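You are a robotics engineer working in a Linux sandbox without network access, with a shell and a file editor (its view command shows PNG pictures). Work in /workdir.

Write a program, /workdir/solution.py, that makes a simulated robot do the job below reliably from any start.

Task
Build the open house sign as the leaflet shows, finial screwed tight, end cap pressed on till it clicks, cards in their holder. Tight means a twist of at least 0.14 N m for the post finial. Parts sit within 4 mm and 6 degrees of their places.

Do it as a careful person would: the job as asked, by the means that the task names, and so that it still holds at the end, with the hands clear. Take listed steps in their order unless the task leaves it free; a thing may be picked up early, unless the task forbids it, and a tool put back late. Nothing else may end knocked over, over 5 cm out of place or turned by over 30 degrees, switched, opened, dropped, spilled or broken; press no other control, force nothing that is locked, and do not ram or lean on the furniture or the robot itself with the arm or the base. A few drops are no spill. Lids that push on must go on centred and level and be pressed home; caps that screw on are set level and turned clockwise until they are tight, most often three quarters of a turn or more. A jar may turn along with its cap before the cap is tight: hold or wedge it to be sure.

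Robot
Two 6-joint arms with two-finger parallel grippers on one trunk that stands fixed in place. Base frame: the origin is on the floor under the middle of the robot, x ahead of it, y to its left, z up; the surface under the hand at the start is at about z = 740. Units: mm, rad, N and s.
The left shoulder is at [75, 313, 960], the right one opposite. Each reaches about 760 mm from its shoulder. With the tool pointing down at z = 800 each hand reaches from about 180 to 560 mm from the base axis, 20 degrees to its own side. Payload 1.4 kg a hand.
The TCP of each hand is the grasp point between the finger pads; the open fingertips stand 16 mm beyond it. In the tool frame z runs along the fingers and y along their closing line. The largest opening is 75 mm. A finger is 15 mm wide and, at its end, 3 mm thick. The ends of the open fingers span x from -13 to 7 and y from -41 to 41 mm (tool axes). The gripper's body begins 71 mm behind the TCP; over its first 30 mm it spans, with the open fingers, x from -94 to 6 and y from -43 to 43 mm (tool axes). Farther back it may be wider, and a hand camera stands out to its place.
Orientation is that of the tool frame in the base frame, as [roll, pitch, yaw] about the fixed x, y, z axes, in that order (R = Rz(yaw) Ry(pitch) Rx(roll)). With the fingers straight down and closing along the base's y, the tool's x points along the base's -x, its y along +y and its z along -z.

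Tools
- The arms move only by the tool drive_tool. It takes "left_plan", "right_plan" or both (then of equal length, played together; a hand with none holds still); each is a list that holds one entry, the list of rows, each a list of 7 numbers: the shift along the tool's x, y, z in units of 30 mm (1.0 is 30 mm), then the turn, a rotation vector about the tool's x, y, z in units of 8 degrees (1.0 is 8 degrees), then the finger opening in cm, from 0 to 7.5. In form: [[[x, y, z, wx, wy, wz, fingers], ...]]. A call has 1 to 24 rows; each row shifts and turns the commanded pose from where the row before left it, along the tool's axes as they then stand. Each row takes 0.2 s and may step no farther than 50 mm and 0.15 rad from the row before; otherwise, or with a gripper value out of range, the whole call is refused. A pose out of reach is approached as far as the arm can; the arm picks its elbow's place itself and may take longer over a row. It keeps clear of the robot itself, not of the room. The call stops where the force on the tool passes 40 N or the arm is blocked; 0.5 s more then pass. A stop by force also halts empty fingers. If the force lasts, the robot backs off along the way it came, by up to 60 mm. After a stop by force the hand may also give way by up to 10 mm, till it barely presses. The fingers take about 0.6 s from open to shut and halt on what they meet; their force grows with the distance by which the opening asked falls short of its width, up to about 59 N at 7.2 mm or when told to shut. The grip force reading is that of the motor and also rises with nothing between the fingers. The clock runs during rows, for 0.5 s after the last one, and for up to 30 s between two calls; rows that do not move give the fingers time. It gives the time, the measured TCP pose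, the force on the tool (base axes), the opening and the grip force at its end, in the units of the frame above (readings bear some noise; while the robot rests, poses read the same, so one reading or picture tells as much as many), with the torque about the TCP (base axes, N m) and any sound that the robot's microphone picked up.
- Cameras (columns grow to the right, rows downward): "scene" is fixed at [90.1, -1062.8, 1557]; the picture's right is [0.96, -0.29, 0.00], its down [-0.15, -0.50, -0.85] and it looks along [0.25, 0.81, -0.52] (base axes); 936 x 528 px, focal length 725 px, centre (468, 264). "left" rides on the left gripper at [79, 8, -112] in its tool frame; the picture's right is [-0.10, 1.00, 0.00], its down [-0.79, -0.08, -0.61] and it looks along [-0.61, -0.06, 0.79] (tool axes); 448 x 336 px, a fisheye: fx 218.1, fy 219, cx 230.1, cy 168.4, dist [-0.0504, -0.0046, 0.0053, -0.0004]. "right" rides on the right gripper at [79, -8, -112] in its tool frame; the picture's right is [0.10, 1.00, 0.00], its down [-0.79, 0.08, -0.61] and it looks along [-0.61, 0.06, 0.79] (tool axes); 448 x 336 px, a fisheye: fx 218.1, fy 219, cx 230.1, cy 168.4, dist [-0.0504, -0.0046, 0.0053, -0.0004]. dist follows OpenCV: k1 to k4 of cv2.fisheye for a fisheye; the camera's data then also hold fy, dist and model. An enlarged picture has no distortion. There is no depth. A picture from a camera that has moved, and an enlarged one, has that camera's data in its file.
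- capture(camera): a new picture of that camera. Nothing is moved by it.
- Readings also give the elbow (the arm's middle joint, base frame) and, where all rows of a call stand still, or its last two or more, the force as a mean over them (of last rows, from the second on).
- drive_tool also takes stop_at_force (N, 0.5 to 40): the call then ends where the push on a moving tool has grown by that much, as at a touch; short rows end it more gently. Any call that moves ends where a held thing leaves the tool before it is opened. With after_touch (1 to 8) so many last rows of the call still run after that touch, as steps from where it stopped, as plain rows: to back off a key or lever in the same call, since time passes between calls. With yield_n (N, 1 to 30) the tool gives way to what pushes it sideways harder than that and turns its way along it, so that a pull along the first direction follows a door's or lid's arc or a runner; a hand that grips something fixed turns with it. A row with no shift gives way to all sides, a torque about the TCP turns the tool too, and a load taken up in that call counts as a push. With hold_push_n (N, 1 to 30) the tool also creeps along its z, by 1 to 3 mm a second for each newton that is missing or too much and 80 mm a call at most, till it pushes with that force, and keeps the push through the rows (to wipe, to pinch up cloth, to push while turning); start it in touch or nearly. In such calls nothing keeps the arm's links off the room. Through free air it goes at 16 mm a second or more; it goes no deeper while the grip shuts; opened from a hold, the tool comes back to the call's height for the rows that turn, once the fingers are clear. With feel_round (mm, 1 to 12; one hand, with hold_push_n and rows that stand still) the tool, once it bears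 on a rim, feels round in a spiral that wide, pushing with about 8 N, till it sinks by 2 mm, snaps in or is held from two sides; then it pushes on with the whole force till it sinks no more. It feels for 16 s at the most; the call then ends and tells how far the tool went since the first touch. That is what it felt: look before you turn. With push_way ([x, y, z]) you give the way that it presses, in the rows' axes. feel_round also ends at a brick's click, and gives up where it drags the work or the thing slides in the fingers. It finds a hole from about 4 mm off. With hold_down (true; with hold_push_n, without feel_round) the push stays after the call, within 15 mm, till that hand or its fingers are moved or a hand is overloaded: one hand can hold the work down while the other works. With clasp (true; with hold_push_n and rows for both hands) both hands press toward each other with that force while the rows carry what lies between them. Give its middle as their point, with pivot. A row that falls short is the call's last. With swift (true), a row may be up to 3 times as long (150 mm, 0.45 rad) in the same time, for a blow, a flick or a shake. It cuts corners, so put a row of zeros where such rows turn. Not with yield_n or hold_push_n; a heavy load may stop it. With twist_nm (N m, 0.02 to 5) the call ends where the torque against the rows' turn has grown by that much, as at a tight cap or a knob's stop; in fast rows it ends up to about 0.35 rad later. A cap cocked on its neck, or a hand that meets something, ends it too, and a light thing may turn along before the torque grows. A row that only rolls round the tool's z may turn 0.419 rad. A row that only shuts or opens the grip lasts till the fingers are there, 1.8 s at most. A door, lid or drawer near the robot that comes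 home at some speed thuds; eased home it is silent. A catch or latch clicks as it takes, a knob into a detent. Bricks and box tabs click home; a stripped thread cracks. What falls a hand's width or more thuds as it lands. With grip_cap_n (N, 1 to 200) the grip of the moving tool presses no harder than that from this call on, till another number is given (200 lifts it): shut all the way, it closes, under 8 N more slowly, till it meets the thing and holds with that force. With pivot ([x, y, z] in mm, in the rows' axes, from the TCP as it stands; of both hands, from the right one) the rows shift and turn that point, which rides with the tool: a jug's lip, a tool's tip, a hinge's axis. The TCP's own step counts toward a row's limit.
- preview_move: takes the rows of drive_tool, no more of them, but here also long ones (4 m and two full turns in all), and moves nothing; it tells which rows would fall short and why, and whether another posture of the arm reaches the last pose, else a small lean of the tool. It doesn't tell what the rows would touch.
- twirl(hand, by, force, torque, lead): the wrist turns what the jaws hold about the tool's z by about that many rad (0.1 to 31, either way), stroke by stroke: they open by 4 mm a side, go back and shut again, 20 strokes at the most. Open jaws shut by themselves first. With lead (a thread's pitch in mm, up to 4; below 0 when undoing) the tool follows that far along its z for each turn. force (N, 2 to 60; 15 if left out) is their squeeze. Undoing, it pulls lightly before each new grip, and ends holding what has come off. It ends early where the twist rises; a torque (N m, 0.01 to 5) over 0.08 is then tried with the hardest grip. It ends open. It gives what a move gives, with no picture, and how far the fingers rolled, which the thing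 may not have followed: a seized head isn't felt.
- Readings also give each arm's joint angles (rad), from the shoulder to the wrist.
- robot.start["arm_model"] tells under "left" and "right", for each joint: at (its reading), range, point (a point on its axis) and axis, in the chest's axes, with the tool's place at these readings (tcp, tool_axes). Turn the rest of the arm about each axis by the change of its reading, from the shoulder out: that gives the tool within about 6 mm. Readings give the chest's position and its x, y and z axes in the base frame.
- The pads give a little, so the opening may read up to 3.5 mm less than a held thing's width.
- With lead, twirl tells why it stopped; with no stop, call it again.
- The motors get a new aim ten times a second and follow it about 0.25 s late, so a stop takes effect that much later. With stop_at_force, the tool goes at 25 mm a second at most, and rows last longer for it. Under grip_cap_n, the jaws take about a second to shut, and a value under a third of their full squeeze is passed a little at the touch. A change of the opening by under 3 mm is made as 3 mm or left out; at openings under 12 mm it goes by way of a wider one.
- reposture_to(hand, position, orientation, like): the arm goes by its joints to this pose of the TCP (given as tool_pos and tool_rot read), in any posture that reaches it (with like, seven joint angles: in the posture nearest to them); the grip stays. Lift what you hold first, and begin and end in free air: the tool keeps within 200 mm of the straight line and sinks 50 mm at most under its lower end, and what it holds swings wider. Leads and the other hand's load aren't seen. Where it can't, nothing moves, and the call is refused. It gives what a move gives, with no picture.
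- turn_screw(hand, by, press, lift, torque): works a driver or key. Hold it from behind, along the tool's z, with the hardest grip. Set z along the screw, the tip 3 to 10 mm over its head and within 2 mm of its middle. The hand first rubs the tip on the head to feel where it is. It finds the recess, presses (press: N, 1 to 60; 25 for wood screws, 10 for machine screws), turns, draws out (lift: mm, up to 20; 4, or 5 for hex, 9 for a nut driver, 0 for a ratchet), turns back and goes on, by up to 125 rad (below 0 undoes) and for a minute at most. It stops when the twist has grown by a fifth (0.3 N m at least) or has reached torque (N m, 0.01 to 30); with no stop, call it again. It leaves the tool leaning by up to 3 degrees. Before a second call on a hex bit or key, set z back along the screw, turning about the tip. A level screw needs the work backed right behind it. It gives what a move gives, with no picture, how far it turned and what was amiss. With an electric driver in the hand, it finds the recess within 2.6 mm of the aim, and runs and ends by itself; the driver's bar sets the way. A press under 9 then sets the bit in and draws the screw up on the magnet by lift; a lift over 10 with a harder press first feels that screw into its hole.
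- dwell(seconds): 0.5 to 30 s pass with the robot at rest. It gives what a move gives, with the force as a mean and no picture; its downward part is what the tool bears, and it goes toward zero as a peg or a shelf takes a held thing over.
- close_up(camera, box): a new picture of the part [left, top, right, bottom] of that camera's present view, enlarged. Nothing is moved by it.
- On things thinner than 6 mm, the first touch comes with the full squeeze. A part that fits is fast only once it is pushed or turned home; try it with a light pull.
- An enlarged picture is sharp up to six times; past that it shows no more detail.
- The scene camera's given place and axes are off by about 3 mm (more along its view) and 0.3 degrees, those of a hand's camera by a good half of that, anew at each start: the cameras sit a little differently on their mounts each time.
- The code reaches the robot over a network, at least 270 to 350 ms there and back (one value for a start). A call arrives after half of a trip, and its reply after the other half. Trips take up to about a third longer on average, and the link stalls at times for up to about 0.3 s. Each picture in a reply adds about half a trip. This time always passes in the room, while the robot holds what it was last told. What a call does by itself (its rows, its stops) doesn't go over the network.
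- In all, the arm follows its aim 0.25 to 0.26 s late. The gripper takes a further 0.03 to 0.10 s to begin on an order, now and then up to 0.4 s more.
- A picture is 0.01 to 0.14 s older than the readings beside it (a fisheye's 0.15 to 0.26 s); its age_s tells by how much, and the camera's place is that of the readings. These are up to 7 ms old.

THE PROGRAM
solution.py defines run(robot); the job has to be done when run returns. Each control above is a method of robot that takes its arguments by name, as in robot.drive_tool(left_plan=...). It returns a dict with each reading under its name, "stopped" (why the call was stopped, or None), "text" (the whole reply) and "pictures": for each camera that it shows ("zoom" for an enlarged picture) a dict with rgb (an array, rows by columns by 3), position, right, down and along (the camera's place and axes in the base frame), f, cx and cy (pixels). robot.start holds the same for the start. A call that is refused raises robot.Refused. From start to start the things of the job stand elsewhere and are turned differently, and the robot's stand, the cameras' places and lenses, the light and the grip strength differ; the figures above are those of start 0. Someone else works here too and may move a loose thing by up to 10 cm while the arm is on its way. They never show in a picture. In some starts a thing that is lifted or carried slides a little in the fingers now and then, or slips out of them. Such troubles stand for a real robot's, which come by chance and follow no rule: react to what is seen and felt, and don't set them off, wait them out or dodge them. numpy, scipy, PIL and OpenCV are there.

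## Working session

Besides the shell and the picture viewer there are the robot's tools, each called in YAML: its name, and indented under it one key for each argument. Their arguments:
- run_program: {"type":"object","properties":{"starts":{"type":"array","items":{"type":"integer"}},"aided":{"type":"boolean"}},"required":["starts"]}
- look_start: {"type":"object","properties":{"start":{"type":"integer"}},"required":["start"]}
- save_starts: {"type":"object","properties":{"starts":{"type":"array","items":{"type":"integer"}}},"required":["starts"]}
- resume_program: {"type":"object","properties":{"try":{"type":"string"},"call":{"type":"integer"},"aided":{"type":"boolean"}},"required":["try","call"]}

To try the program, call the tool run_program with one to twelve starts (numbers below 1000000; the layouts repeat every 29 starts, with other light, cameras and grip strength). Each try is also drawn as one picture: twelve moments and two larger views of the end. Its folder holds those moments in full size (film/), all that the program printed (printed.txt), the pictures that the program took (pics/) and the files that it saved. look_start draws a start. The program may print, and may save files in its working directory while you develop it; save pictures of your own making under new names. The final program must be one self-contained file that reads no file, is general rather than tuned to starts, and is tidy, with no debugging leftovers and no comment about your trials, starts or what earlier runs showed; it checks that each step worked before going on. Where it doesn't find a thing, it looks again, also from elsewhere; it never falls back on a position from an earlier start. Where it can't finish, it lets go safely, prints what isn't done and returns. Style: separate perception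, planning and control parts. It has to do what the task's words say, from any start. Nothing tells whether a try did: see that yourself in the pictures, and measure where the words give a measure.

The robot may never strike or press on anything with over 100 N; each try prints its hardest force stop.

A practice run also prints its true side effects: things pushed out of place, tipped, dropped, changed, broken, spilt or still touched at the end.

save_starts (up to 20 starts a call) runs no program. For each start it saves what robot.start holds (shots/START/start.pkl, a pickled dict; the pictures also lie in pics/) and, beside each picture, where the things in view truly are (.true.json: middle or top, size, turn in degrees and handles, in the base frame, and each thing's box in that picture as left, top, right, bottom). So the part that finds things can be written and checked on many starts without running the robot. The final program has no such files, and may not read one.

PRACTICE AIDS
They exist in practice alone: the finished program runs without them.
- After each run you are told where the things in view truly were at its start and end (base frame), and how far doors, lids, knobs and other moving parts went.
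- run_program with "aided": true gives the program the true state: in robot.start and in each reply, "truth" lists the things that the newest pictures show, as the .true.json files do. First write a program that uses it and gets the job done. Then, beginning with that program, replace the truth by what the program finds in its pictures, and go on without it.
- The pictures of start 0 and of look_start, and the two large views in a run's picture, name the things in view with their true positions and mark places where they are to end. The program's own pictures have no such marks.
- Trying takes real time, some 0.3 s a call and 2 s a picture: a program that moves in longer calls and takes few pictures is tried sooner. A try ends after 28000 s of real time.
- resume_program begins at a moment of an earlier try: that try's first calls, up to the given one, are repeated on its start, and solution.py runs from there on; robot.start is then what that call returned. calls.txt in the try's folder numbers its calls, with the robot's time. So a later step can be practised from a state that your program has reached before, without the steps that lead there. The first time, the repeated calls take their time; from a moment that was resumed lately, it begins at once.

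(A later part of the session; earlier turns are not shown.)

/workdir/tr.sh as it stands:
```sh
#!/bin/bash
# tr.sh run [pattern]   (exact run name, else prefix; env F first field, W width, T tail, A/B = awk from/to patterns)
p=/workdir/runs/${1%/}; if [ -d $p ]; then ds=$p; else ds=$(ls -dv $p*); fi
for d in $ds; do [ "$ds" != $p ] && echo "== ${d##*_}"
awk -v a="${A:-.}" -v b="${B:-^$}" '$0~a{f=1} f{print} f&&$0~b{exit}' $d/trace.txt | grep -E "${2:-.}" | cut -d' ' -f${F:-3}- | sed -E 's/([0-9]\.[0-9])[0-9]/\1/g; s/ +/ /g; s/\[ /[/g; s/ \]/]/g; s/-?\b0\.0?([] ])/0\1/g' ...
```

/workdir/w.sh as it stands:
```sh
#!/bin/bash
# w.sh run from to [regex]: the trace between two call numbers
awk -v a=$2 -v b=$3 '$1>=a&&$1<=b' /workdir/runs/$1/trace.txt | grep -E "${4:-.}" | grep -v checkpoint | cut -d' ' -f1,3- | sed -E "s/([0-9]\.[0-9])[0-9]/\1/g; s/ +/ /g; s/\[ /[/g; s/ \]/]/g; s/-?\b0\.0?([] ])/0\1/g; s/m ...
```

```bash
cd /workdir && ./w.sh 057_start230 1085 1124 | cut -c1-260 | tail -50; cat exp/t12.py; ls runs/057_start230 | head -50
```

```text
1086 #393 base+++++++ n670 f61 w57 2.5mm 0.3deg
1087 steer 0 [-0.4 0.9 0] [0.2 0 0]
1088 gap 23.7 24.6
1092 #394 base++++++ n934 f64 w60 1.1mm 0.2deg
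1092 #395 panel n236 f53 w39 1.1mm 0.2deg
1092 seen 159.6 [-0.8 0.3 -1.3] [0 -0.2 0]
1093 press 156.5 0 0 -> 154.5 [2.2 -0.7 -1.0] [0 -0.4 -0.4] [-5.3 1.6 -0.8]
1097 #396 base++++++ n939 f62 w60 2.4mm 0.6deg
1097 #397 panel n249 f53 w33 0.4mm 0.1deg
1097 seen 156.6 [0.5 -0.1 -1.3] [0.1 0.3 -0.5]
1098 released at 2.4 2.1 0.9
1104 #398 base+++++++ n1555 f62 w64 0.2mm 0.0deg
1104 #399 panel n313 f56 w44 0.1mm 0.0deg
1104 SIGN {panel: 2.0/0.3} true po+0.2 ar+3.9 pa+1.6 ri+0.6z929
1104 PLACED panel 2.0 0.3 0.7
1104 MOVE holder take right 16.0 1.8 
1108 #400 base+++++++ n0 f0 w0
1108 #401 holder n179 f66 w36 1.7mm 0.2deg
1109 steer -30.0 [0.3 -0.6 2.7] [0.3 -0.5 0]
1110 steer -16 [0.8 -0.9 0.1] [0.3 -0.5 0]
1111 steer -6 [0 -1.5 0.2] [0.3 -0.4 0]
1113 #402 base+++++++ n0 f0 w0
1113 #403 holder n180 f64 w40 1.1mm 0.2deg
1114 steer 0 [0.2 -0.9 0] [0.3 -0.5 0.1]
1115 gap 25.3 26.0
1118 #404 base+++++++ n0 f0 w0
1118 #405 holder n159 f60 w32 0.9mm 0.4deg
1118 held [2.0 0.2 0 0.1 0 0.4]
1118 MOVE holder set down right 13.9 inf 
1121 TEXT drive_tool heard: thud thud thud | stops so far: 1 the hardest at 40 N | stopped in row 19 (right ha
1122 TEXT reposture_to stops so far: 1 the hardest at 40 N
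1122 TROUBLE a move was stopped: stopped in row 19 (right hand): the force on the tool passed its limit at 40 
1122 WHERE set_down travel go_if_free go drive
1123 TEXT drive_tool stops so far: 1 the hardest at 40 N
1124 TEXT drive_tool stops so far: 1 the hardest at 40 N
1124 LAG [22.6 4.6 -3.2 0.6 -5.6 1.0] [0.6 0.5 0 1.1 0 -0.5] [-8.5 -2.1 1.1]
import sys,time; sys.path.insert(0,'/workdir/exp')
from cp import *
os.chdir('/tmp'); w=load('057_start230',1118); B=w.belief; name='holder'; side='right'; H=w.hands
t=time.time(); move=w.plan_move(name,functools.partial(w.routes,name)); print('plan',time.time()-t)
print('aim-q',{s:H.aim[s]-B.q[s] for s in SIDES})
cur={s:H.drawn[s].tool(H.aim[s]) for s in SIDES}
sign=Space([(PARTS[n].shape,B[n]) for n in w.built])
H.robot.drive_tool=None
def call(c,**k):
    global t
    print('CALL %.1f'%(time.time()-t)); 
    for s in SIDES:
        for i,r in enumerate(k.get(s+'_plan',[[]])[0]):
            r=np.array(r); cur[s]=cur[s]@pose(r[:3]*30,rot(r[3:6]*8*DEG)); q,room=H.drawn[s].solve(cur[s]); B.q[s]=q
            print(s[0],i+1,q,cur[s][:3,3].round(),'%.0f'%sign.of_arm(B.arms[s],q[None],B.gap[s],B.load(s))[0],'%.2f'%room)
    B.follow_joints(); H.reply={'stopped':None,'left_contact_force':[0,0,0],'right_contact_force':[0,0,0]}; t=time.time()
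H.call=call; H.check_free=lambda s:None; H.lags=lambda s:False
tool=lambda d:shifted(move.part,-d*Z)@inv(B.local[name])
w.make_room(side,[tool(-LIFT),tool(0)]); w.travel(side,H.joints_for(side,tool(-LIFT)))
calls.txt
case_184.pkl
case_322.pkl
case_345.pkl
cp_1073.pkl
cp_1104.pkl
cp_1118.pkl
cp_1122.pkl
cp_1209.pkl
cp_1296.pkl
cp_1380.pkl
cp_1464.pkl
cp_1548.pkl
cp_1632.pkl
cp_223.pkl
cp_226.pkl
cp_257.pkl
cp_272.pkl
cp_274.pkl
cp_329.pkl
cp_401.pkl
cp_473.pkl
cp_477.pkl
cp_513.pkl
cp_518.pkl
cp_535.pkl
cp_555.pkl
cp_558.pkl
cp_648.pkl
cp_663.pkl
cp_668.pkl
cp_722.pkl
cp_728.pkl
cp_746.pkl
cp_749.pkl
cp_779.pkl
cp_784.pkl
cp_798.pkl
cp_801.pkl
cp_844.pkl
cp_91.pkl
cp_95.pkl
f001.jpg
f002.jpg
f003.jpg
f007.jpg
f008.jpg
f009.jpg
f010.jpg
f011.jpg
```

```bash
cd /workdir && cat src/50_space.py src/52_path.py; sed -n 1,161p src/20_kin.py
```

```text
# ======================================================================================
# Planning: free space
# ======================================================================================

AMPLE = 25.0  # clearances are not measured beyond this


def make_hand_skin():
    """Points on the hand, how each moves with the opening, and how far each is from the fingertips."""
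    def from_tip(points):
        return norm(points - FINGERTIP * Z)

    skins = [(shape.skin(lambda p: min(3 + 0.17 * from_tip(p), 13 if p[2] > -72 else 40)), side)
             for side, shape in [*FINGERS.items(), (0, PALM), (0, CAMERA_BOOM)]]
    points = np.vstack([skin for skin, _ in skins])
    return points, np.vstack([np.tile(side * Y / 2, (len(skin), 1)) for skin, side in skins]), from_tip(points)


HAND_SKIN, HAND_SLIDE, HAND_LEVERS = make_hand_skin()
LIMB_SKINS = {link: shape.skin(lambda p: 55) for link, shape in LIMBS.items()}
LIMB_SKINS[1] = LIMB_SKINS[1][LIMB_SKINS[1][:, 2] > 150]
SLENDER_SKINS = {part.shape: part.shape.skin(lambda p: 16) for part in PARTS.values() if part.host}


@functools.cache
def part_skin(name):
    return PARTS[name].shape.skin(lambda p: 12)


class Space:
    """Things to keep clear of, as (shape, pose). Clearances are given for whole stacks of poses."""

    def __init__(self, things):
        self.things = [(shape, inv(frame).astype(np.float32)) for shape, frame in things]
        self.slender = [(SLENDER_SKINS[shape], frame) for shape, frame in things if shape in SLENDER_SKINS]

    def clearance(self, frames, skin, margins=0.0):
        least, margins = np.full(len(frames), AMPLE), np.broadcast_to(margins, len(skin))
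        middle = (skin.min(0) + skin.max(0)) / 2
        radius = (norm(skin - middle) + margins).max()
        frames, skin = frames.astype(np.float32), skin.astype(np.float32)
        for shape, back in self.things:
            local = back @ frames
            outside = np.abs(apply(local, [middle])[:, 0] - shape.middle) - (shape.high - shape.middle)
            near = np.flatnonzero((norm(np.maximum(outside, 0)) < radius + least) & (least > -AMPLE))
            if len(near):
                points = local[near, :3, :3] @ skin.T + local[near, :3, 3:]
                outside = np.maximum(points - shape.high[:, None], shape.low[:, None] - points).max(1)
                which, point = np.nonzero(outside - margins < least[near, None])
                if len(which):
                    np.minimum.at(least, near[which], shape.distance(points[which, :, point]) - margins[point])
        return least

    def of_bulk(self, frames, shape, margin):
        """The clearance of a bulky body from those things that might pass between the points of its skin."""
        body, backs = Space([(shape, pose())]), inv(frames)
        return [body.clearance(backs @ frame, skin, margin) for skin, frame in self.slender]

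    def of_hand(self, tools, gap, sway=0.04):
        """The clearance of a hand that may be turned by an angle about its fingertips."""
        return np.min([self.clearance(tools, HAND_SKIN + gap * HAND_SLIDE, sway * HAND_LEVERS),
                       *self.of_bulk(tools, PALM, 100 * sway), *self.of_bulk(tools, CAMERA_BOOM, 140 * sway)], 0)

    def of_limbs(self, frames):
        return np.min([*(self.clearance(frames[link], skin, 8.0) for link, skin in LIMB_SKINS.items()),
                       *self.of_bulk(frames[2], LIMBS[2], 8.0), *self.of_bulk(frames[3], LIMBS[3], 8.0)], 0)

    def of_arm(self, arm, q, gap, load=None):
        """The clearance of a whole arm, also from itself; a load is (part, pose in the tool's frame)."""
        frames = arm.frames(q)
        found, outermost = [self.of_limbs(frames), self.of_hand(frames[-1], gap)], HAND_SKIN[HAND_SKIN[:, 0] > 60]
        if load:
            carried = apply(load[1], part_skin(load[0]))
            found, outermost = found + [self.clearance(frames[-1], carried)], np.vstack([outermost, carried])
        found += [Space([(LIMBS[k], pose())]).clearance(inv(frames[k]) @ frames[-1], outermost) for k in (1, 2)]
        return np.min(found, 0)


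# ======================================================================================
# Planning: paths and viewpoints
# ======================================================================================

MIRRORS = {"left": np.ones(6), "right": np.array([-1, 1, 1, 1, -1, -1])}
PARKED = {side: mirror * (0.35, -0.35, -0.1, 1.35, 0, 0) for side, mirror in MIRRORS.items()}
LOOKOUTS = {side: mirror * [(-0.15, 0.6, -0.35, 1.5, 0.55, 1.65), (-1.0, 0.55, -0.4, 1.2, 0.55, 1.9),
                            (-0.7, -0.05, 0.2, 1.35, 0.2, -0.6)] for side, mirror in MIRRORS.items()}
JOINT_LEVERS = np.array([450, 450, 380, 250, 190, 110])  # about how far the hand goes for a radian of each joint
CLUTTER = Space([(TABLE[0], pose(70 * Z))])              # loose things may have been moved anywhere below this


def joint_line(start, end, step):
    return np.linspace(start, end, int(norm((end - start) * JOINT_LEVERS) / step) + 2)


def escapes(arm, q, random):
    """Postures that lie on straight ways up and back from a given one."""
    tool = arm.tool(q)
    ways = unit(random.uniform(0.2, 1, (24, 2)) @ [Z, -tool[:3, 2]] + random.normal(0, (1, 1, 0.2), (24, 3)))
    found, room = arm.solve(shifted(tool, np.vstack([step * ways for step in (25, 60, 120, 200)])))
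    return found[room > 0.03]


def cheapest_chain(nodes, free):
    """The shortest chain from the first posture to the second whose links are all free, or None."""
    spans = norm((nodes[:, None] - nodes) * JOINT_LEVERS)
    lengths, tried = np.full(spans.shape, np.inf), np.eye(len(nodes), dtype=bool)
    is_sound = functools.cache(lambda a, b: free(joint_line(nodes[a], nodes[b], 8)).all())
    for end in (1, 0) * 4:
        reached = np.isfinite(dijkstra(lengths, indices=end))
        outer = np.flatnonzero(~reached)
        inner = np.where(reached & ~tried, spans, np.inf)[outer].argmin(1)
        outer, inner = (each[~tried[outer, inner]] for each in (outer, inner))
        tried[outer, inner] = tried[inner, outer] = True
        for share in (0.5, 0.1, 0.25, 0.75, 0.04, 0.9, 0.17, 0.37, 0.62):
            keep = free(nodes[inner] + share * (nodes[outer] - nodes[inner]))
            outer, inner = outer[keep], inner[keep]
        lengths[outer, inner] = lengths[inner, outer] = spans[outer, inner] + 20
        while (before := dijkstra(lengths, indices=1, return_predecessors=True)[1])[0] >= 0:
            chain = [0]
            while chain[-1] != 1 and is_sound(chain[-1], before[chain[-1]]):
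                chain.append(before[chain[-1]])
            if chain[-1] == 1:
                return list(nodes[cut_short(chain, is_sound)[1:]])
            lengths[chain[-1], before[chain[-1]]] = lengths[before[chain[-1]], chain[-1]] = np.inf
    return None


def cut_short(chain, is_sound):
    far = max((k for k in range(1, len(chain)) if is_sound(chain[0], chain[k])), default=0)
    return chain[:1] + (cut_short(chain[far:], is_sound) if far else [])


def find_path(arm, space, gap, load, start, goal, rounds=3):
    """Joint waypoints that keep well clear of everything, except close to both ends; None if there are none.

    A load is not swung out wide of the ground between the ends, so that it stays over the table. Each
    round of the search takes less care than the one before.
    """
    def clearances(q):
        of_load = space.clearance(arm.tool(q) @ load[1], part_skin(load[0])) if load else np.full(len(q), AMPLE)
        return np.stack([space.of_arm(arm, q, gap, load), of_load, CLUTTER.of_arm(arm, q, gap, load)], 1)

    def free(q, care):
        places = arm.tool(q)[:, :3, 3]
        away = norm(places[:, None] - end_places)
        near_ends = end_clearances - (5 - 4 * care, 13 - 12 * care, 6) + care * away[..., None] * (0.1, 0.1, 0.2)
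        needed = np.minimum(near_ends.min(1), (5 + 9 * care, 5 + 14 * care, 0))
        wide = (places - np.clip(places, np.minimum(end_places.min(0), 380), end_places.max(0)))[:, :2]
        return (clearances(q) >= needed).all(1) & (care * norm(wide) * bool(load) < 60)

    ends, random = np.array([start, goal]), np.random.default_rng(0)
    end_clearances, end_places = clearances(ends), arm.tool(ends)[:, :3, 3]
    if free(joint_line(start, goal, 8), 1).all():
        return [goal]
    for count, care in ((120, 1), (200, 0.6), (400, 0.2))[:rounds]:
        shares = np.clip(random.uniform(-0.4, 1.4, (count, 1)), 0, 1)
        scales = random.choice((0.08, 0.2, 0.5), (count, 1))
        nodes = start + shares * (goal - start) + scales * random.normal((0, -0.9, -0.4, 0, 0, 0), 0.7, (count, 6))
        nodes = np.vstack([np.clip(nodes, arm.low + 0.05, arm.high - 0.05), *(escapes(arm, end, random) for end in ends)])
        if chain := cheapest_chain(np.vstack([ends, nodes[free(nodes, care)]]), functools.partial(free, care=care)):
            return chain
    return None


def gazes(mount, eyes, targets, rolls):
    """Tool poses that put a hand's camera at eyes and show targets in the half of its picture free of fingers."""
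    ahead = unit(np.asarray(targets, float) - eyes)
    sideways = unit(np.cross(ahead, -X - Z))
    axes = np.stack([np.cross(sideways, ahead), sideways, ahead], -1) @ axis_turns(2, rolls) @ rot(Y * 14 * DEG)
    return pose(eyes, axes) @ pose(-mount[:3, 3])


def is_hidden(spot, eyes, things):
    far = cast([(shape, shifted(frame, -spot)) for shape, frame in things], unit(eyes - spot).reshape(-1, 3))[0]
    return far.reshape(eyes.shape[:-1]) < norm(eyes - spot)


def viewpoints(belief, side, spots, hiding, keep_off, liking, reach=(170, 330)):
    """Joint angles, best first, from which a hand's camera sees spots.

    hiding may hide the spots, keep_off must not be touched, liking rates unit directions toward the camera.
    """
    arm, random, centre = belief.arms[side], np.random.default_rng(1), spots.mean(0)
    ways = unit(random.normal(size=(6000, 3)))
    distances = reach[0] + (reach[1] - reach[0]) * random.exponential(0.6, len(ways))
    eyes = centre + ways * distances[:, None]
    q, room = arm.solve(gazes(belief.local[f"{side} camera"], eyes, centre, random.uniform(-2.2, 2.2, len(ways))))
    q, ways, distances, eyes = (values[room > 0.08] for values in (q, ways, distances, eyes))
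    seen = np.mean([~is_hidden(spot, eyes, hiding) for spot in spots], 0)
    merit = 4 * seen + liking(ways) - distances / 220 - norm((q - belief.q[side]) * JOINT_LEVERS) / 2500
    q = q[np.argsort(-merit)[:300]]
    return q[(Space(keep_off).of_arm(arm, q, WIDEST) >= AMPLE - 3) & (CLUTTER.of_arm(arm, q, WIDEST) > 0)]


# ======================================================================================
# Models: the robot
# ======================================================================================

SIDES = ("left", "right")
OTHER = dict(zip(SIDES, SIDES[::-1]))
WIDEST = 75.0
FINGERTIP = 16.0
CAMERA_SPOT = (79, 0, -112)


def boxes(*ends):
    shape = Shape()
    for low, high in ends:
        shape.solid(corners(low, high), ANY)
    return shape


def make_finger(side):
    """A finger of the shut gripper, in the tool's frame."""
    def cut(z, x_low, x_high, y_low, y_high):
        return [(x, side * y, z) for x in (x_low, x_high) for y in (y_low, y_high)]

    cuts = [cut(FINGERTIP, -5, 6, 0, 3), cut(-8, -28, 6.5, 0, 6.5), cut(-44, -70, 7, 0, 20), cut(-55, -96, 7, 0, 25),
            cut(-74, -96, 8, 0, 26)]
    finger = Shape()
    for near, far in zip(cuts, cuts[1:]):
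        finger.solid(np.array(near + far, float), BLACK)
    return finger


FINGERS = {side: make_finger(side) for side in (-1, 1)}
PALM = boxes(((-94, -48, -92), (11, 48, -68)), ((-74, -30, -200), (-14, 30, -90)))
CAMERA_BOOM = boxes(((-14, -12, -135), (80, 12, -118)), ((76, -21, -138), (104, 21, -106)))
LIMBS = {
    1: boxes(((-42, -45, -60), (42, 45, 305))),
    2: boxes(((-40, -45, -40), (60, 45, 90)), ((40, -35, 28), (278, 35, 92))),
    3: boxes(((-32, -42, -32), (45, 42, 70)), ((36, -42, -25), (112, 42, 100))),
}
STAND = (boxes(((-140, -490, 0), (170, 490, 860)), ((-140, -490, 860), (130, 490, 900)),
               ((-110, -55, 900), (60, 55, 1500)), ((-110, -90, 1500), (220, 90, 1900))), pose())


def axis_turns(axis, angles):
    i, j = (axis + 1) % 3, (axis + 2) % 3
    out = np.zeros(np.shape(angles) + (3, 3))
    out[..., axis, axis] = 1
    out[..., i, i] = out[..., j, j] = np.cos(angles)
    out[..., j, i] = np.sin(angles)
    out[..., i, j] = -out[..., j, i]
    return out


def hand_bodies(tool, gap, boom=True):
    fingers = [(finger, tool @ pose(side * gap / 2 * Y)) for side, finger in FINGERS.items()]
    return fingers + [(PALM, tool)] + [(CAMERA_BOOM, tool)] * boom


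class Kinematics:
    """One arm. Its six angles are zero with the upper arm upright and the tool pointing ahead.

    flaws says how the arm differs from its drawing: the offsets of the six joints, the twist of
    its foot, and how far joints 2 to 5 sag for each N m. With no flaws it is the arm as read.
    """

    AXES = (2, 1, 1, 1, 2, 0)
    LINKS = np.array([[0, 0, 0], [20, 0, 0], [0, 0, 264], [245, 0, 60], [74, 0, 0], [0, 0, 0]], float)
    TOOL = pose((166.3, 0, -44), rot(Y * np.pi / 2))
    WEIGHTS = ((1, 14.4, (0, 0, 132)), (2, 9.6, (122, 0, 54)), (3, 4.6, (58, 0, 54)), (4, 3.9, (0, 0, 0)),
               (5, 5.4, (75, 0, 0)))
    STIFFNESS = np.array([400, 400, 400, 17, 17, 17]) * 1000  # N mm for each rad
    READ_ZERO = np.array([0, 0, np.pi / 2, 0, np.pi / 2, 0])
    READ_INDEX = [0, 1, 3, 4, 5, 6]
    LEAST_FOLD = 0.2

    def __init__(self, side, start):
        model = start["arm_model"][side]
        mirror = -1 if side == "left" else 1
        self.origin = np.array(start["chest position"]) + np.array(model["point"][0]) * (1, 1, 0)
        self.signs = np.array([mirror, 1, 1, 1, -mirror, mirror])
        ends = self.angles(np.transpose(model["range"]))
        self.low, self.high = ends.min(0), ends.max(0)
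        self.straight = -np.arctan2(self.LINKS[3, 0], self.LINKS[3, 2])
        self.low[2] = self.straight + self.LEAST_FOLD
        self.flaws = np.zeros(16)
        self.shunned = []  # postures in which the present step has gone wrong

    def angles(self, readings):
        return (np.array(readings)[..., self.READ_INDEX] - self.READ_ZERO) * self.signs

    def foot(self):
        return pose(self.origin) @ screw(self.flaws[6:12])

    def chain(self, angles):
        frame, out = self.foot(), []
        for j, axis in enumerate(self.AXES):
            frame = frame @ pose(self.LINKS[j], axis_turns(axis, angles[..., j]))
            out.append(frame)
        return out + [frame @ self.TOOL]

    def loads(self, q):
        """The torques (N m) that the arm's weight puts on its joints."""
        frames, torques = self.chain(q), np.zeros(q.shape)
        for link, weight, at in self.WEIGHTS:
            centre = (frames[link] @ pose(at))[..., :3, 3]
            for j in range(1, min(link, 4) + 1):
                lever, axis = centre - frames[j][..., :3, 3], frames[j][..., :3, self.AXES[j]]
                torques[..., j] += weight / 1000 * (lever[..., 0] * axis[..., 1] - lever[..., 1] * axis[..., 0])
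        return torques

    def play(self, q):
        """How far the joints truly are from their readings."""
        return self.flaws[:6] + self.loads(q) * np.r_[0, self.flaws[12:], 0] if self.flaws.any() else 0.0

    def frames(self, q):
        """The frames of the six links and of the tool."""
        q = np.asarray(q, float)
        return self.chain(q + self.play(q))

    def tool(self, q):
        return self.frames(q)[-1]

    def bodies(self, q, gap, boom=True):
        frames = self.frames(q)
        return [(shape, frames[link]) for link, shape in LIMBS.items()] + hand_bodies(frames[-1], gap, boom)

    def jacobian(self, q, point=None):
        """The tool's twist (shift of a point or the TCP, then turn) for a unit turn of each joint."""
        frames = self.frames(q)
        point = frames[-1][..., :3, 3] if point is None else point
        return np.stack([np.concatenate([np.cross(f[..., :3, a], point - f[..., :3, 3]), f[..., :3, a]], -1)
                         for f, a in zip(frames, self.AXES)], -1)

    def compliance(self, q, point):
        """How far a point that moves with the tool gives way for each newton."""
        levers = self.jacobian(q, point)[..., :3, :]
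        return levers / self.STIFFNESS @ np.swapaxes(levers, -1, -2)

    def solve(self, tool):
        """Joint angles for tool poses, and the room left to the nearest limit (below 0: out of reach)."""
        wrist = inv(self.foot()) @ tool @ inv(self.TOOL)
        at = wrist[..., :3, 3]
        yaw = np.arctan2(at[..., 1], at[..., 0])
        axes = axis_turns(2, -yaw) @ wrist[..., :3, :3]
        pitch = np.arctan2(-axes[..., 2, 0], axes[..., 0, 0])
        bend = np.arcsin(np.clip(axes[..., 1, 0], -1, 1))
        roll = np.arctan2(-axes[..., 1, 2], axes[..., 1, 1])
        out = np.hypot(at[..., 0], at[..., 1]) - self.LINKS[1, 0] - self.LINKS[4, 0] * np.cos(pitch)
        up = at[..., 2] + self.LINKS[4, 0] * np.sin(pitch)
        upper, fore = self.LINKS[2, 2], norm(self.LINKS[3])
        cosine = (out ** 2 + up ** 2 - upper ** 2 - fore ** 2) / (2 * upper * fore)
        fold = np.arccos(np.clip(cosine, -1, np.cos(0.8 * self.LEAST_FOLD)))
        shoulder = np.arctan2(out, up) - np.arctan2(fore * np.sin(fold), upper + fore * np.cos(fold))
        elbow = fold + self.straight
        angles = np.stack([yaw, shoulder, elbow, wrap(pitch - shoulder - elbow), bend, roll], -1)
        q = angles - self.play(angles - self.play(angles))
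        below = q - self.low
        below[..., 2] = np.cos(self.LEAST_FOLD) - cosine
        return q, np.minimum(below, self.high - q).min(-1)
```

```bash
cd /workdir && python3 exp/t12.py 2>&1 | cut -c1-120 | tail -60; sed -n '1119,1123p' runs/057_start230/calls.txt | cut -c1-200; W=250 ./tr.sh 05[4-7] END | cut -c1-200
```

```text
l 12 [-0.36  0.02  0.07  0.65  0.3  -0.86] [ 473.  163. 1077.] 25 0.81
l 13 [-0.3  -0.01  0.05  0.72  0.27 -0.78] [ 465.  192. 1085.] 25 0.79
l 14 [-0.23 -0.05  0.04  0.78  0.25 -0.7 ] [ 455.  220. 1093.] 25 0.75
l 15 [-0.17 -0.08  0.02  0.84  0.22 -0.62] [ 442.  246. 1101.] 25 0.69
l 16 [-0.1  -0.11  0.01  0.91  0.19 -0.54] [ 428.  271. 1109.] 25 0.63
l 17 [-0.04 -0.15 -0.01  0.97  0.16 -0.47] [ 411.  294. 1116.] 25 0.56
l 18 [ 0.03 -0.18 -0.02  1.03  0.14 -0.39] [ 393.  315. 1123.] 25 0.50
l 19 [ 0.09 -0.22 -0.04  1.1   0.11 -0.31] [ 373.  333. 1130.] 25 0.44
l 20 [ 0.16 -0.25 -0.06  1.16  0.08 -0.23] [ 352.  349. 1137.] 25 0.37
l 21 [ 0.22 -0.28 -0.07  1.23  0.05 -0.15] [ 330.  363. 1142.] 25 0.31
l 22 [ 0.29 -0.32 -0.09  1.29  0.03 -0.07] [ 307.  374. 1148.] 25 0.25
l 23 [ 0.35 -0.35 -0.1   1.35 -0.    0.01] [ 284.  382. 1153.] 25 0.18
l 24 [ 0.35 -0.35 -0.1   1.35 -0.    0.01] [ 284.  382. 1153.] 25 0.18
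CALL 0.5
r 1 [-0.38  1.04 -0.61  1.09  0.02  0.69] [ 513. -446.  804.] 19 0.23
r 2 [-0.36  1.01 -0.62  1.1   0.03  0.66] [ 518. -438.  821.] 18 0.22
r 3 [-0.34  0.97 -0.61  1.1   0.03  0.64] [ 523. -430.  838.] 18 0.23
r 4 [-0.32  0.93 -0.61  1.11  0.04  0.63] [ 527. -422.  855.] 25 0.23
r 5 [-0.3   0.9  -0.61  1.11  0.04  0.61] [ 531. -414.  872.] 25 0.23
r 6 [-0.28  0.86 -0.61  1.12  0.04  0.59] [ 533. -406.  889.] 25 0.23
r 7 [-0.27  0.82 -0.61  1.13  0.05  0.57] [ 535. -397.  906.] 25 0.23
r 8 [-0.25  0.78 -0.6   1.13  0.05  0.55] [ 536. -388.  923.] 25 0.23
r 9 [-0.23  0.74 -0.6   1.14  0.05  0.54] [ 537. -379.  940.] 22 0.23
r 10 [-0.21  0.71 -0.6   1.14  0.06  0.52] [ 536. -369.  956.] 23 0.24
r 11 [-0.19  0.67 -0.6   1.15  0.06  0.5 ] [ 535. -360.  973.] 25 0.24
r 12 [-0.17  0.63 -0.6   1.15  0.06  0.48] [ 534. -351.  989.] 25 0.24
r 13 [-0.15  0.59 -0.59  1.16  0.06  0.46] [ 531. -342. 1005.] 25 0.24
r 14 [-0.13  0.55 -0.59  1.17  0.07  0.45] [ 528. -332. 1021.] 25 0.24
r 15 [-0.1   0.55 -0.58  1.18  0.06  0.4 ] [ 523. -317. 1017.] 25 0.25
r 16 [-0.06  0.55 -0.57  1.19  0.05  0.35] [ 518. -303. 1013.] 25 0.25
r 17 [-0.02  0.55 -0.57  1.21  0.05  0.3 ] [ 512. -288. 1010.] 25 0.26
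r 18 [ 0.02  0.55 -0.56  1.22  0.05  0.26] [ 506. -274. 1007.] 23 0.26
r 19 [ 0.05  0.55 -0.55  1.24  0.05  0.21] [ 500. -260. 1004.] 23 0.27
r 20 [ 0.09  0.55 -0.54  1.25  0.05  0.16] [ 493. -246. 1001.] 24 0.28
r 21 [ 0.13  0.55 -0.53  1.27  0.05  0.11] [ 486. -233.  999.] 25 0.27
r 22 [ 0.16  0.55 -0.53  1.28  0.04  0.07] [ 478. -220.  996.] 24 0.26
r 23 [ 0.2   0.55 -0.52  1.29  0.04  0.02] [ 470. -208.  994.] 25 0.24
r 24 [ 0.24  0.55 -0.51  1.31  0.04 -0.03] [ 462. -197.  992.] 25 0.23
CALL 0.0
r 1 [ 0.28  0.55 -0.5   1.32  0.04 -0.08] [ 454. -185.  990.] 25 0.21
r 2 [ 0.31  0.55 -0.49  1.34  0.04 -0.12] [ 446. -175.  988.] 25 0.20
r 3 [ 0.35  0.55 -0.49  1.35  0.03 -0.17] [ 437. -164.  986.] 25 0.18
r 4 [ 0.39  0.54 -0.48  1.37  0.03 -0.22] [ 428. -154.  985.] 25 0.17
r 5 [ 0.42  0.54 -0.47  1.38  0.03 -0.27] [ 419. -145.  983.] 25 0.16
r 6 [ 0.46  0.54 -0.46  1.39  0.03 -0.31] [ 410. -135.  982.] 25 0.14
r 7 [ 0.5   0.54 -0.45  1.41  0.03 -0.36] [ 401. -127.  981.] 25 0.13
r 8 [ 0.54  0.54 -0.44  1.42  0.03 -0.41] [ 392. -118.  980.] 25 0.11
r 9 [ 0.57  0.54 -0.44  1.44  0.02 -0.46] [ 382. -110.  978.] 25 0.10
r 10 [ 0.61  0.54 -0.43  1.45  0.02 -0.5 ] [ 373. -102.  977.] 25 0.09
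r 11 [ 0.61  0.54 -0.34  1.36  0.03 -0.5 ] [ 377. -101.  957.] 25 0.18
r 12 [ 0.6   0.54 -0.26  1.27  0.03 -0.5 ] [ 377. -102.  936.] 25 0.26
r 13 [ 0.6   0.53 -0.18  1.19  0.03 -0.51] [ 376. -104.  916.] 25 0.34
r 14 [ 0.6   0.53 -0.09  1.11  0.03 -0.51] [ 374. -107.  896.] 25 0.43
r 15 [ 0.59  0.53 -0.01  1.03  0.02 -0.51] [ 370. -111.  876.] 25 0.51
r 16 [ 0.59  0.53  0.08  0.95  0.02 -0.52] [ 365. -116.  857.] 24 0.59
r 17 [ 0.59  0.52  0.16  0.86  0.02 -0.52] [ 358. -122.  838.] 19 0.67
r 18 [ 0.59  0.52  0.25  0.78  0.02 -0.52] [ 350. -129.  820.] 17 0.75
r 19 [ 0.58  0.52  0.33  0.7   0.02 -0.52] [ 341. -136.  803.] 22 0.84
r 20 [ 0.58  0.52  0.41  0.62  0.02 -0.53] [ 331. -144.  787.] 25 0.92
r 21 [ 0.58  0.52  0.41  0.62  0.02 -0.53] [ 331. -144.  787.] 25 0.92
1119 1986.1 s drive_tool
1120 1992.3 s drive_tool
1121 1996.8 s drive_tool
1122 1997.8 s reposture_to
1123 1999.0 s drive_tool
== start38
END undone [] true po+0.5 ar+0.3 pa-1.3 ri-0.5z929
== start42
END undone [] true po+0.6 ar+2.1 pa+2.8 ri+2.5z929
== start44
END undone [] true po+1.0 ar+1.0 pa+0.8 ri+2.5z929
== start47
END undone [] true po+0.7 ar+0.4 pa-1.3 ri+0.5z929
== start48
END undone [] true po+0.6 ar+0.9 pa-0.7 ri+1.0z929
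== start51
END undone [] true po+0.6 ar+1.8 pa-1.8 ri+1.0z929
== start56
END undone [] true po+0.4 ar+1.6 pa-1.6 ri+0.2z929
== start74
END undone [] true po+1.4 ar+1.4 pa-2.2 ri+1.5z929
== start96
END undone [] true po+1.5 ar+0.4 pa+0 ri+2.6z929
== start103
END undone [] true po+1.0 ar+0.4 pa-1.1 ri+0.6z929
== start125
END undone [] true po0 ar+1.4 pa+0.9 ri+2.6z929
== start154
END undone ['cap', 'rider', 'finial', 'holder', 'cards'] true po+0.5 ar+0.2 pa+0.9
== start200
END undone [] true po+1.0 ar+1.0 pa-0.2 ri-0.5z929
== start201
END undone [] true po+0.6 ar+1.4 pa+1.3 ri+2.2z929
== start202
END undone [] true po+1.0 ar+3.0 pa-1.2 ri-0.5z929
== start203
END undone ['rider'] true po+1.0 ar+4.0 pa-1.2
== start204
END undone [] true po+1.0 ar+1.0 pa-2.2 ri+0.5z929
== start205
END undone [] true po+0.6 ar+2.3 pa+0.3 ri-0.0z929
== start206
END undone [] true po+1.0 ar+2.0 pa+0.8 ri+2.5z929
== start207
END undone [] true po+1.0 ar+3.0 pa-0.2 ri-0.5z929
== start208
END undone [] true po+0.5 ar+0.4 pa-0.2 ri+0.6z929
== start209
END undone ['cards'] true po+1.0 ar+2.0 pa+1.8 ri+1.5z929
== start210
END undone [] true po+1.0 ar+1.0 pa-1.2 ri+1.5z929
== start211
END undone [] true po+1.0 ar+2.0 pa+0.8 ri+0.5z929
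== start212
END undone [] true po+0.5 ar+1.4 pa-0.1 ri+1.6z929
== start213
END undone [] true po+1.0 ar+1.0 pa+0.8 ri-0.5z929
== start214
END undone [] true po+0.6 ar+3.0 pa-1.2 ri+1.5z929
== start215
END undone [] true po+1.0 ar+1.0 pa+1.8 ri+1.5z929
== start216
END undone [] true po+1.1 ar+1.1 pa-1.2 ri+2.5z929
== start217
END undone [] true po+1.0 ar+1.0 pa-1.2 ri+1.5z929
== start218
END undone [] true po+1.0 ar+2.0 pa-1.2 ri-0.5z929
== start219
END undone [] true po+1.6 ar+2.1 pa+0.1 ri+2.7z929
== start220
END undone [] true po+1.0 ar+3.0 pa-2.2 ri+2.5z929
== start221
END undone [] true po+0.7 ar+3.5 pa+0.5 ri+1.4z929
== start222
END undone [] true po+1.0 ar+1.3 pa-0.9 ri+1.0z929
== start223
END undone [] true po+1.0 ar+3.0 pa-0.2 ri+1.5z929
== start224
END undone [] true po+1.1 ar+3.1 pa-2.2 ri+1.0z929
== start225
END undone [] true po+0.6 ar+1.8 pa+0.8 ri+0.1z929
== start226
END undone [] true po+1.0 ar+2.0 pa-0.2 ri+0.5z929
== start227
END undone [] true po+1.0 ar+3.0 pa+0.8 ri-0.5z929
== start228
END undone [] true po+1.1 ar0 pa-0.2 ri+1.5z929
== start229
END undone [] true po+1.0 ar+1.0 pa-2.2 ri+1.5z929
== start230
END undone ['holder', 'cards'] true ar+2.7 pa+6.5 ri-3.6z2
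== start231
END undone [] true po+1.0 ar+2.0 pa+0.8 ri+2.5z929
== start232
END undone [] true po+0 ar+4.0 pa-1.2 ri+0.5z929
== start233
END undone [] true po+1.0 ar+2.0 pa-0.2 ri-0.5z929
== start234
END undone [] true po+0.9 ar-0.4 pa+0.1 ri+1.2z929
== start235
END undone [] true po+1.0 ar+2.0 pa+0.8 ri+1.5z929
```

```bash
cd /workdir && cat src/60_hands.py
```

```text
# ======================================================================================
# Control: moving the arms
# ======================================================================================

class Trouble(Exception):
    """A step did not go as it should; the text says how."""


class Hands:
    """Drives the soft arms by joint angles, making up for their friction and droop from the readings."""

    FRICTION = np.array([0.8, 3.2, 1.5, 6.5, 6.5, 7.5]) / 1000  # how far each joint trails its aim

    def __init__(self, robot, belief):
        self.robot, self.belief, self.reply = robot, belief, robot.start
        self.drawn = {side: Kinematics(side, robot.start) for side in SIDES}
        self.aim, self.opening = dict(belief.q), dict.fromkeys(SIDES, WIDEST)
        self.droop = {side: np.zeros(6) for side in SIDES}
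        self.clicked = False  # something has been heard to click home, and not to come off since
        self.thudded = False  # something has been heard to fall

    def call(self, control, **arguments):
        try:
            self.reply = control(**arguments)
        except self.robot.Refused as refusal:
            raise Trouble(f"a move was refused: {refusal}") from None
        heard = " ".join(re.findall("heard: .*", self.reply["text"]))
        for sound in re.findall("click|snap|pop", heard):
            self.clicked = sound != "pop"
        self.thudded |= "thud" in heard
        self.belief.read(self.reply)

    def renew_aim(self, side):
        """Commands the present pose outright, so that the aim from which rows count is known."""
        self.aim[side] = self.within_limits(side, self.belief.q[side] + self.droop[side])
        tool = self.drawn[side].tool(self.aim[side])
        self.call(self.robot.reposture_to, hand=side, position=tool[:3, 3].tolist(),
                  orientation=Rotation.from_matrix(tool[:3, :3]).as_euler("xyz").tolist(),
                  like=list(map(float, self.reply[f"{side}_joint angles"])))

    def within_limits(self, side, q):
        return np.clip(q, self.drawn[side].low + (0.01, 0.01, -0.05, 0.01, 0.01, 0.01), self.drawn[side].high - 0.01)

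    def drive(self, aims, pace=1.0, **options):
        """Leads each named hand through its joint aims, in rows of at most pace times the longest allowed.

        A move with a twist stop may end early; the reason is then given back.
        """
        tracks = {side: np.vstack([self.aim[side], self.within_limits(side, np.array(q))]) for side, q in aims.items()}
        knots = np.arange(len(next(iter(tracks.values()))), dtype=float)

        def rows_at(side, times):
            tools = self.drawn[side].tool(np.stack([np.interp(times, knots, q) for q in tracks[side].T], 1))
            steps = inv(tools[:-1]) @ tools[1:]
            return np.c_[steps[:, :3, 3] / 30, rotvec(steps[:, :3, :3]) / (8 * DEG),
                         np.full(len(steps), self.opening[side] / 10)]

        fine = np.linspace(0, knots[-1], 8 * len(knots) - 7)
        sizes = np.max([np.maximum(norm(rows[:, :3]) / 1.45, norm(rows[:, 3:6]) / 0.95)
                        for rows in (rows_at(side, fine) for side in tracks)], 0)
        counts = np.maximum(np.ceil(8 * sizes.reshape(-1, 8).max(1) / pace), 1)
        times = np.concatenate([[0], *(k + np.arange(1, count + 1) / count for k, count in enumerate(counts))])
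        for first in range(0, len(times) - 1, 24):
            plans = {f"{side}_plan": [rows_at(side, times[first:first + 25]).tolist()] for side in tracks}
            self.call(self.robot.drive_tool, **plans, **options)
            if why := self.reply["stopped"]:
                for side in tracks:
                    self.renew_aim(side)
                if "twist_nm" in options and "passed its limit" not in why:
                    return why
                raise Trouble(f"a move was stopped: {why}")
        self.aim.update({side: track[-1] for side, track in tracks.items()})
        return ""

    def joints_for(self, side, tools):
        q, room = self.belief.arms[side].solve(tools @ inv(self.belief.local[side]))
        if np.min(room) < -0.12:
            raise Trouble(f"the {side} hand can't reach that far")
        return q

    def lead(self, side, step):
        """How far the aim must lie beyond the joints while they make a step."""
        return self.droop[side] + np.clip(step, -self.FRICTION, self.FRICTION)

    def go(self, side, waypoints, pace=1.0, learning=0.4):
        """Goes through joint waypoints in free air, and learns the droop from where it arrives."""
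        aims = waypoints + self.lead(side, np.diff([self.belief.q[side], *waypoints], axis=0))
        self.drive({side: [*aims, aims[-1]]}, pace)
        if self.lags(side) and norm(self.reply[f"{side}_contact_force"]) < 12:
            self.renew_aim(side)
            self.drive({side: [aims[-1]] * 2}, 0.3)
        self.check_free(side)
        self.droop[side] = np.clip(self.droop[side] + learning * (waypoints[-1] - self.belief.q[side]), -0.03, 0.03)

    def leeway(self, side):
        """How far a hand may trail its aim in free air; an outstretched arm sags and trails most."""
        stretch = norm((self.belief[side][:3, 3] - self.drawn[side].origin)[:2])
        return np.interp(stretch, (480, 600), (11, 19))

    def lags(self, side):
        droop = np.clip(self.aim[side] - self.belief.q[side], np.minimum(self.droop[side], 0), np.maximum(self.droop[side], 0))
        lag = difference(*self.drawn[side].tool([self.aim[side] - droop, self.belief.q[side]]))
        lag[2] -= np.clip(lag[2], 0, 6)
        if norm(lag[:3]) > 7 or norm(lag[3:]) > 3 * DEG: trace("LAG", lag / (1, 1, 1, DEG, DEG, DEG), self.belief.q[side], self.reply[f"{side}_contact_force"])
        return norm(lag[:3]) > self.leeway(side) or norm(lag[3:]) > 4 * DEG

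    def check_free(self, side):
        """Gives way at once if something has held the hand back."""
        if self.lags(side):
            self.renew_aim(side)
            raise Trouble(f"the {side} hand met something")

    def relax(self, *sides):
        self.drive({side: np.linspace(self.aim[side], self.belief.q[side] + self.droop[side], 4)[1:] for side in sides})

    def reach(self, side, tool, step=12.0):
        """Goes straight to a true tool pose."""
        start = self.belief[side]
        count = int(norm(difference(tool, start) * (1, 1, 1, 150, 150, 150)) / step) + 1
        self.go(side, self.joints_for(side, np.array([between(start, tool, k / count) for k in range(1, count + 1)])))

    def bends(self, side, point):
        """How far the aims must lie beyond the joints for each newton (along x, y and z) pressed with at a point."""
        return (self.belief.arms[side].jacobian(self.belief.q[side], point)[:3] / Kinematics.STIFFNESS).T

    def grip(self, side, opening, force=200):
        self.opening[side] = float(np.clip(opening, 0, WIDEST))
        self.drive({side: [self.aim[side]] * 3}, grip_cap_n=force)
        return self.belief.gap[side]


class Glide:
    """Leads a hand, or the part in it, along a straight way, on which pose_at gives its pose for each depth.

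    While the joints keep turning the same way their lag stays the same, so that one of its points,
    the nose, can be steered finely by small shifts of the aim.
    """

    CATCH = 2.5  # a leading corner is set about this deep into the mouth

    def __init__(self, hands, side, name, pose_at, nose=(0, 0, 0)):
        self.hands, self.belief, self.side, self.name, self.pose_at = hands, hands.belief, side, name, pose_at
        self.nose, self.askew, self.bias, self.steps = np.array(nose, float), pose(), np.zeros(6), 0
        self.part, self.asked = PARTS.get(name), self.depth
        self.entry = None  # the hand's pose on the part, from before the part was caught in its seat

    @property
    def way(self):
        return (self.pose_at(1) - self.pose_at(0))[:3, 3]

    @property
    def point(self):
        return apply(self.belief[self.name], self.nose)

    def miss(self, depth):
        return self.point - apply(self.pose_at(depth) @ self.askew, self.nose)

    @property
    def depth(self):
        return self.miss(0) @ self.way

    @property
    def aside(self):
        return norm(self.miss(self.depth))

    @property
    def hold(self):
        """The hand's pose on the part. What the seat bends is not followed, for the bending would then grow and grow."""
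        hold, along = self.belief.relative(self.side, self.name)[0], self.way @ self.pose_at(0)[:3, :3]
        return hold if self.entry is None else shifted(self.entry, along * (along @ (hold - self.entry)[:3, 3]))

    def joints(self, depth, askew):
        wanted = self.pose_at(depth) @ askew
        wanted = shifted(turned(wanted, self.bias[3:], apply(wanted, self.nose)), self.bias[:3])
        return self.hands.joints_for(self.side, wanted @ self.hold)

    def aims(self, depths):
        ahead = np.where(np.diff([self.asked, *depths]) < 0, -10, 10)
        here, before = (np.array([self.joints(depth, self.askew) for depth in each]) for each in (depths, depths - ahead))
        self.asked = depths[-1]
        return here + self.hands.lead(self.side, here - before)

    def stations(self, depth, step):
        return np.linspace(self.asked, depth, int(abs(depth - self.asked) / step) + 3)[1:]

    def steer_to(self, depth):
        """Goes on through free air, and learns from where the nose arrives."""
        self.hands.drive({self.side: self.aims(self.stations(depth, 8))})
        self.hands.check_free(self.side)
        turn = difference(self.belief[self.name], self.pose_at(depth) @ self.askew)[3:]
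        trace("steer", depth, self.miss(depth), turn / DEG)
        self.steps += 1
        self.bias -= max(0.7 - 0.1 * self.steps, 0.4) * np.r_[self.miss(depth), turn * (norm(turn) > 0.8 * DEG)]
        if norm(self.bias[:3]) > 1.35 * self.hands.leeway(self.side):
            self.relax()
            raise Trouble(f"something holds the {self.side} hand off its way")

    def home_in(self, depth, within, tries=4):
        for _ in range(tries):
            self.steer_to(depth)
            if self.aside < within:
                break

    def sideways(self, out, mm, newtons, twist=0.0):
        """A change of the aims that makes a nose slide over a face, by a distance and against a drag, and turn on it."""
        jacobian = self.belief.arms[self.side].jacobian(self.belief.q[self.side], self.point)
        give, sink = self.compliance @ out, self.compliance @ self.way
        shift = mm * out + newtons * (give - sink * (give @ self.way) / (sink @ self.way))
        damping = np.diag([300, 300, 300, 0, 0, 0])  # keeps a nearly straight elbow from flapping
        return jacobian.T @ np.linalg.solve(jacobian @ jacobian.T + damping, np.r_[shift, twist * self.way])

    def push(self, newtons):
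        return self.hands.bends(self.side, self.point) @ self.way * newtons

    @property
    def compliance(self):
        return self.belief.arms[self.side].compliance(self.belief.q[self.side], self.point)

    def press_to(self, depth, force=0.0, wiggle=0.0):
        """Goes on in touch and ends pushing with a force; a wiggle circles and twists about the way meanwhile."""
        aims = self.aims(np.r_[np.linspace(self.asked, depth, 15)[1:] if wiggle else self.stations(depth, 3), depth])
        count, out = len(aims), unit(np.cross(self.way, (1, 2, 3)))
        aims += np.minimum(np.arange(1, count + 1) / 3, 1)[:, None] * self.push(force)
        twist = 0 if self.part is None or self.part.round else 0.5 / norm(self.part.corner)
        for k in range(1, count - 1) if wiggle else ():
            size = wiggle * min(k / (count - 6), 1)
            aims[k] += self.sideways(rot(self.way * k * 1.2) @ out, size, 0.3 * size, twist * np.sin(0.75 * (count - 1 - k)))
        self.hands.drive({self.side: aims})
        trace("press", depth, force, wiggle, "->", self.depth, self.miss(self.depth), difference(self.belief[self.name], self.pose_at(depth))[3:] / DEG, self.hands.reply[f"{self.side}_contact_force"])
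        return self.depth

    def corners(self):
        """The corners of the nose, first those in which a shove also bears it down."""
        bearing, reach = np.linalg.solve(self.compliance, self.way) @ self.pose_at(0)[:3, :3], np.array(self.part.corner)
        return sorted(np.unique(corners(-reach, reach), axis=0), key=lambda corner: -self.inset(corner) @ bearing)

    def inset(self, corner):
        return np.sign(-corner if self.part.hollow else corner) * self.part.inset

    def leaning(self, corner):
        """The part's own motion by which a corner of its nose leads and points into the mouth."""
        slopes = np.clip(self.CATCH / np.maximum(2 * np.abs(corner) - self.part.inset, 1), 3.5 * DEG, 14 * DEG)
        tilt = np.cross(np.sign(corner) * slopes, self.way @ self.pose_at(0)[:3, :3])
        return shifted(turned(pose(), tilt, self.nose + corner), -self.inset(corner))

    def line_up(self, depth, askew):
        self.asked, self.askew = depth, askew
        self.hands.go(self.side, [self.joints(depth, askew)], pace=0.3, learning=0)

    def edge_in(self, corner, depth):
        """Sets the leading corner in, slides it into the mouth's corner, rights the part there and goes on to a depth."""
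        home, push = shifted(self.askew, self.inset(corner)), self.push(1)
        half = turned(pose(), rotvec(home[:3, :3]) / 2, self.nose + corner)
        shove = self.sideways(self.pose_at(0)[:3, :3] @ np.sign(self.inset(corner)), 2.3, 0.6)
        stages = ((1.5, self.askew, 0, 0, 3), (2.5, self.askew, 0, 0.7, 2), (2.5, home, 1, 0.9, 7), (5, half, 1, 1.5, 4),
                  (6, pose(), 0.5, 1.5, 4), (depth, pose(), 0, 2, 3))
        aims, last = [self.hands.aim[self.side]], self.joints(self.asked, self.askew)
        for self.asked, self.askew, aside, ahead, rows in stages:
            q = self.joints(self.asked, self.askew) + aside * shove
            aims += list(np.linspace(aims[-1], q + self.hands.lead(self.side, 3 * (q - last)) + ahead * push, rows + 1)[1:])
            last = q
        self.hands.drive({self.side: aims[1:]})
        trace("edge", corner, "->", self.depth, self.miss(self.depth))

    def back_to(self, depth):
        self.relax()
        self.hands.drive({self.side: self.aims(self.stations(depth, 4))})

    def relax(self):
        self.asked = self.depth
        self.hands.relax(self.side)
```

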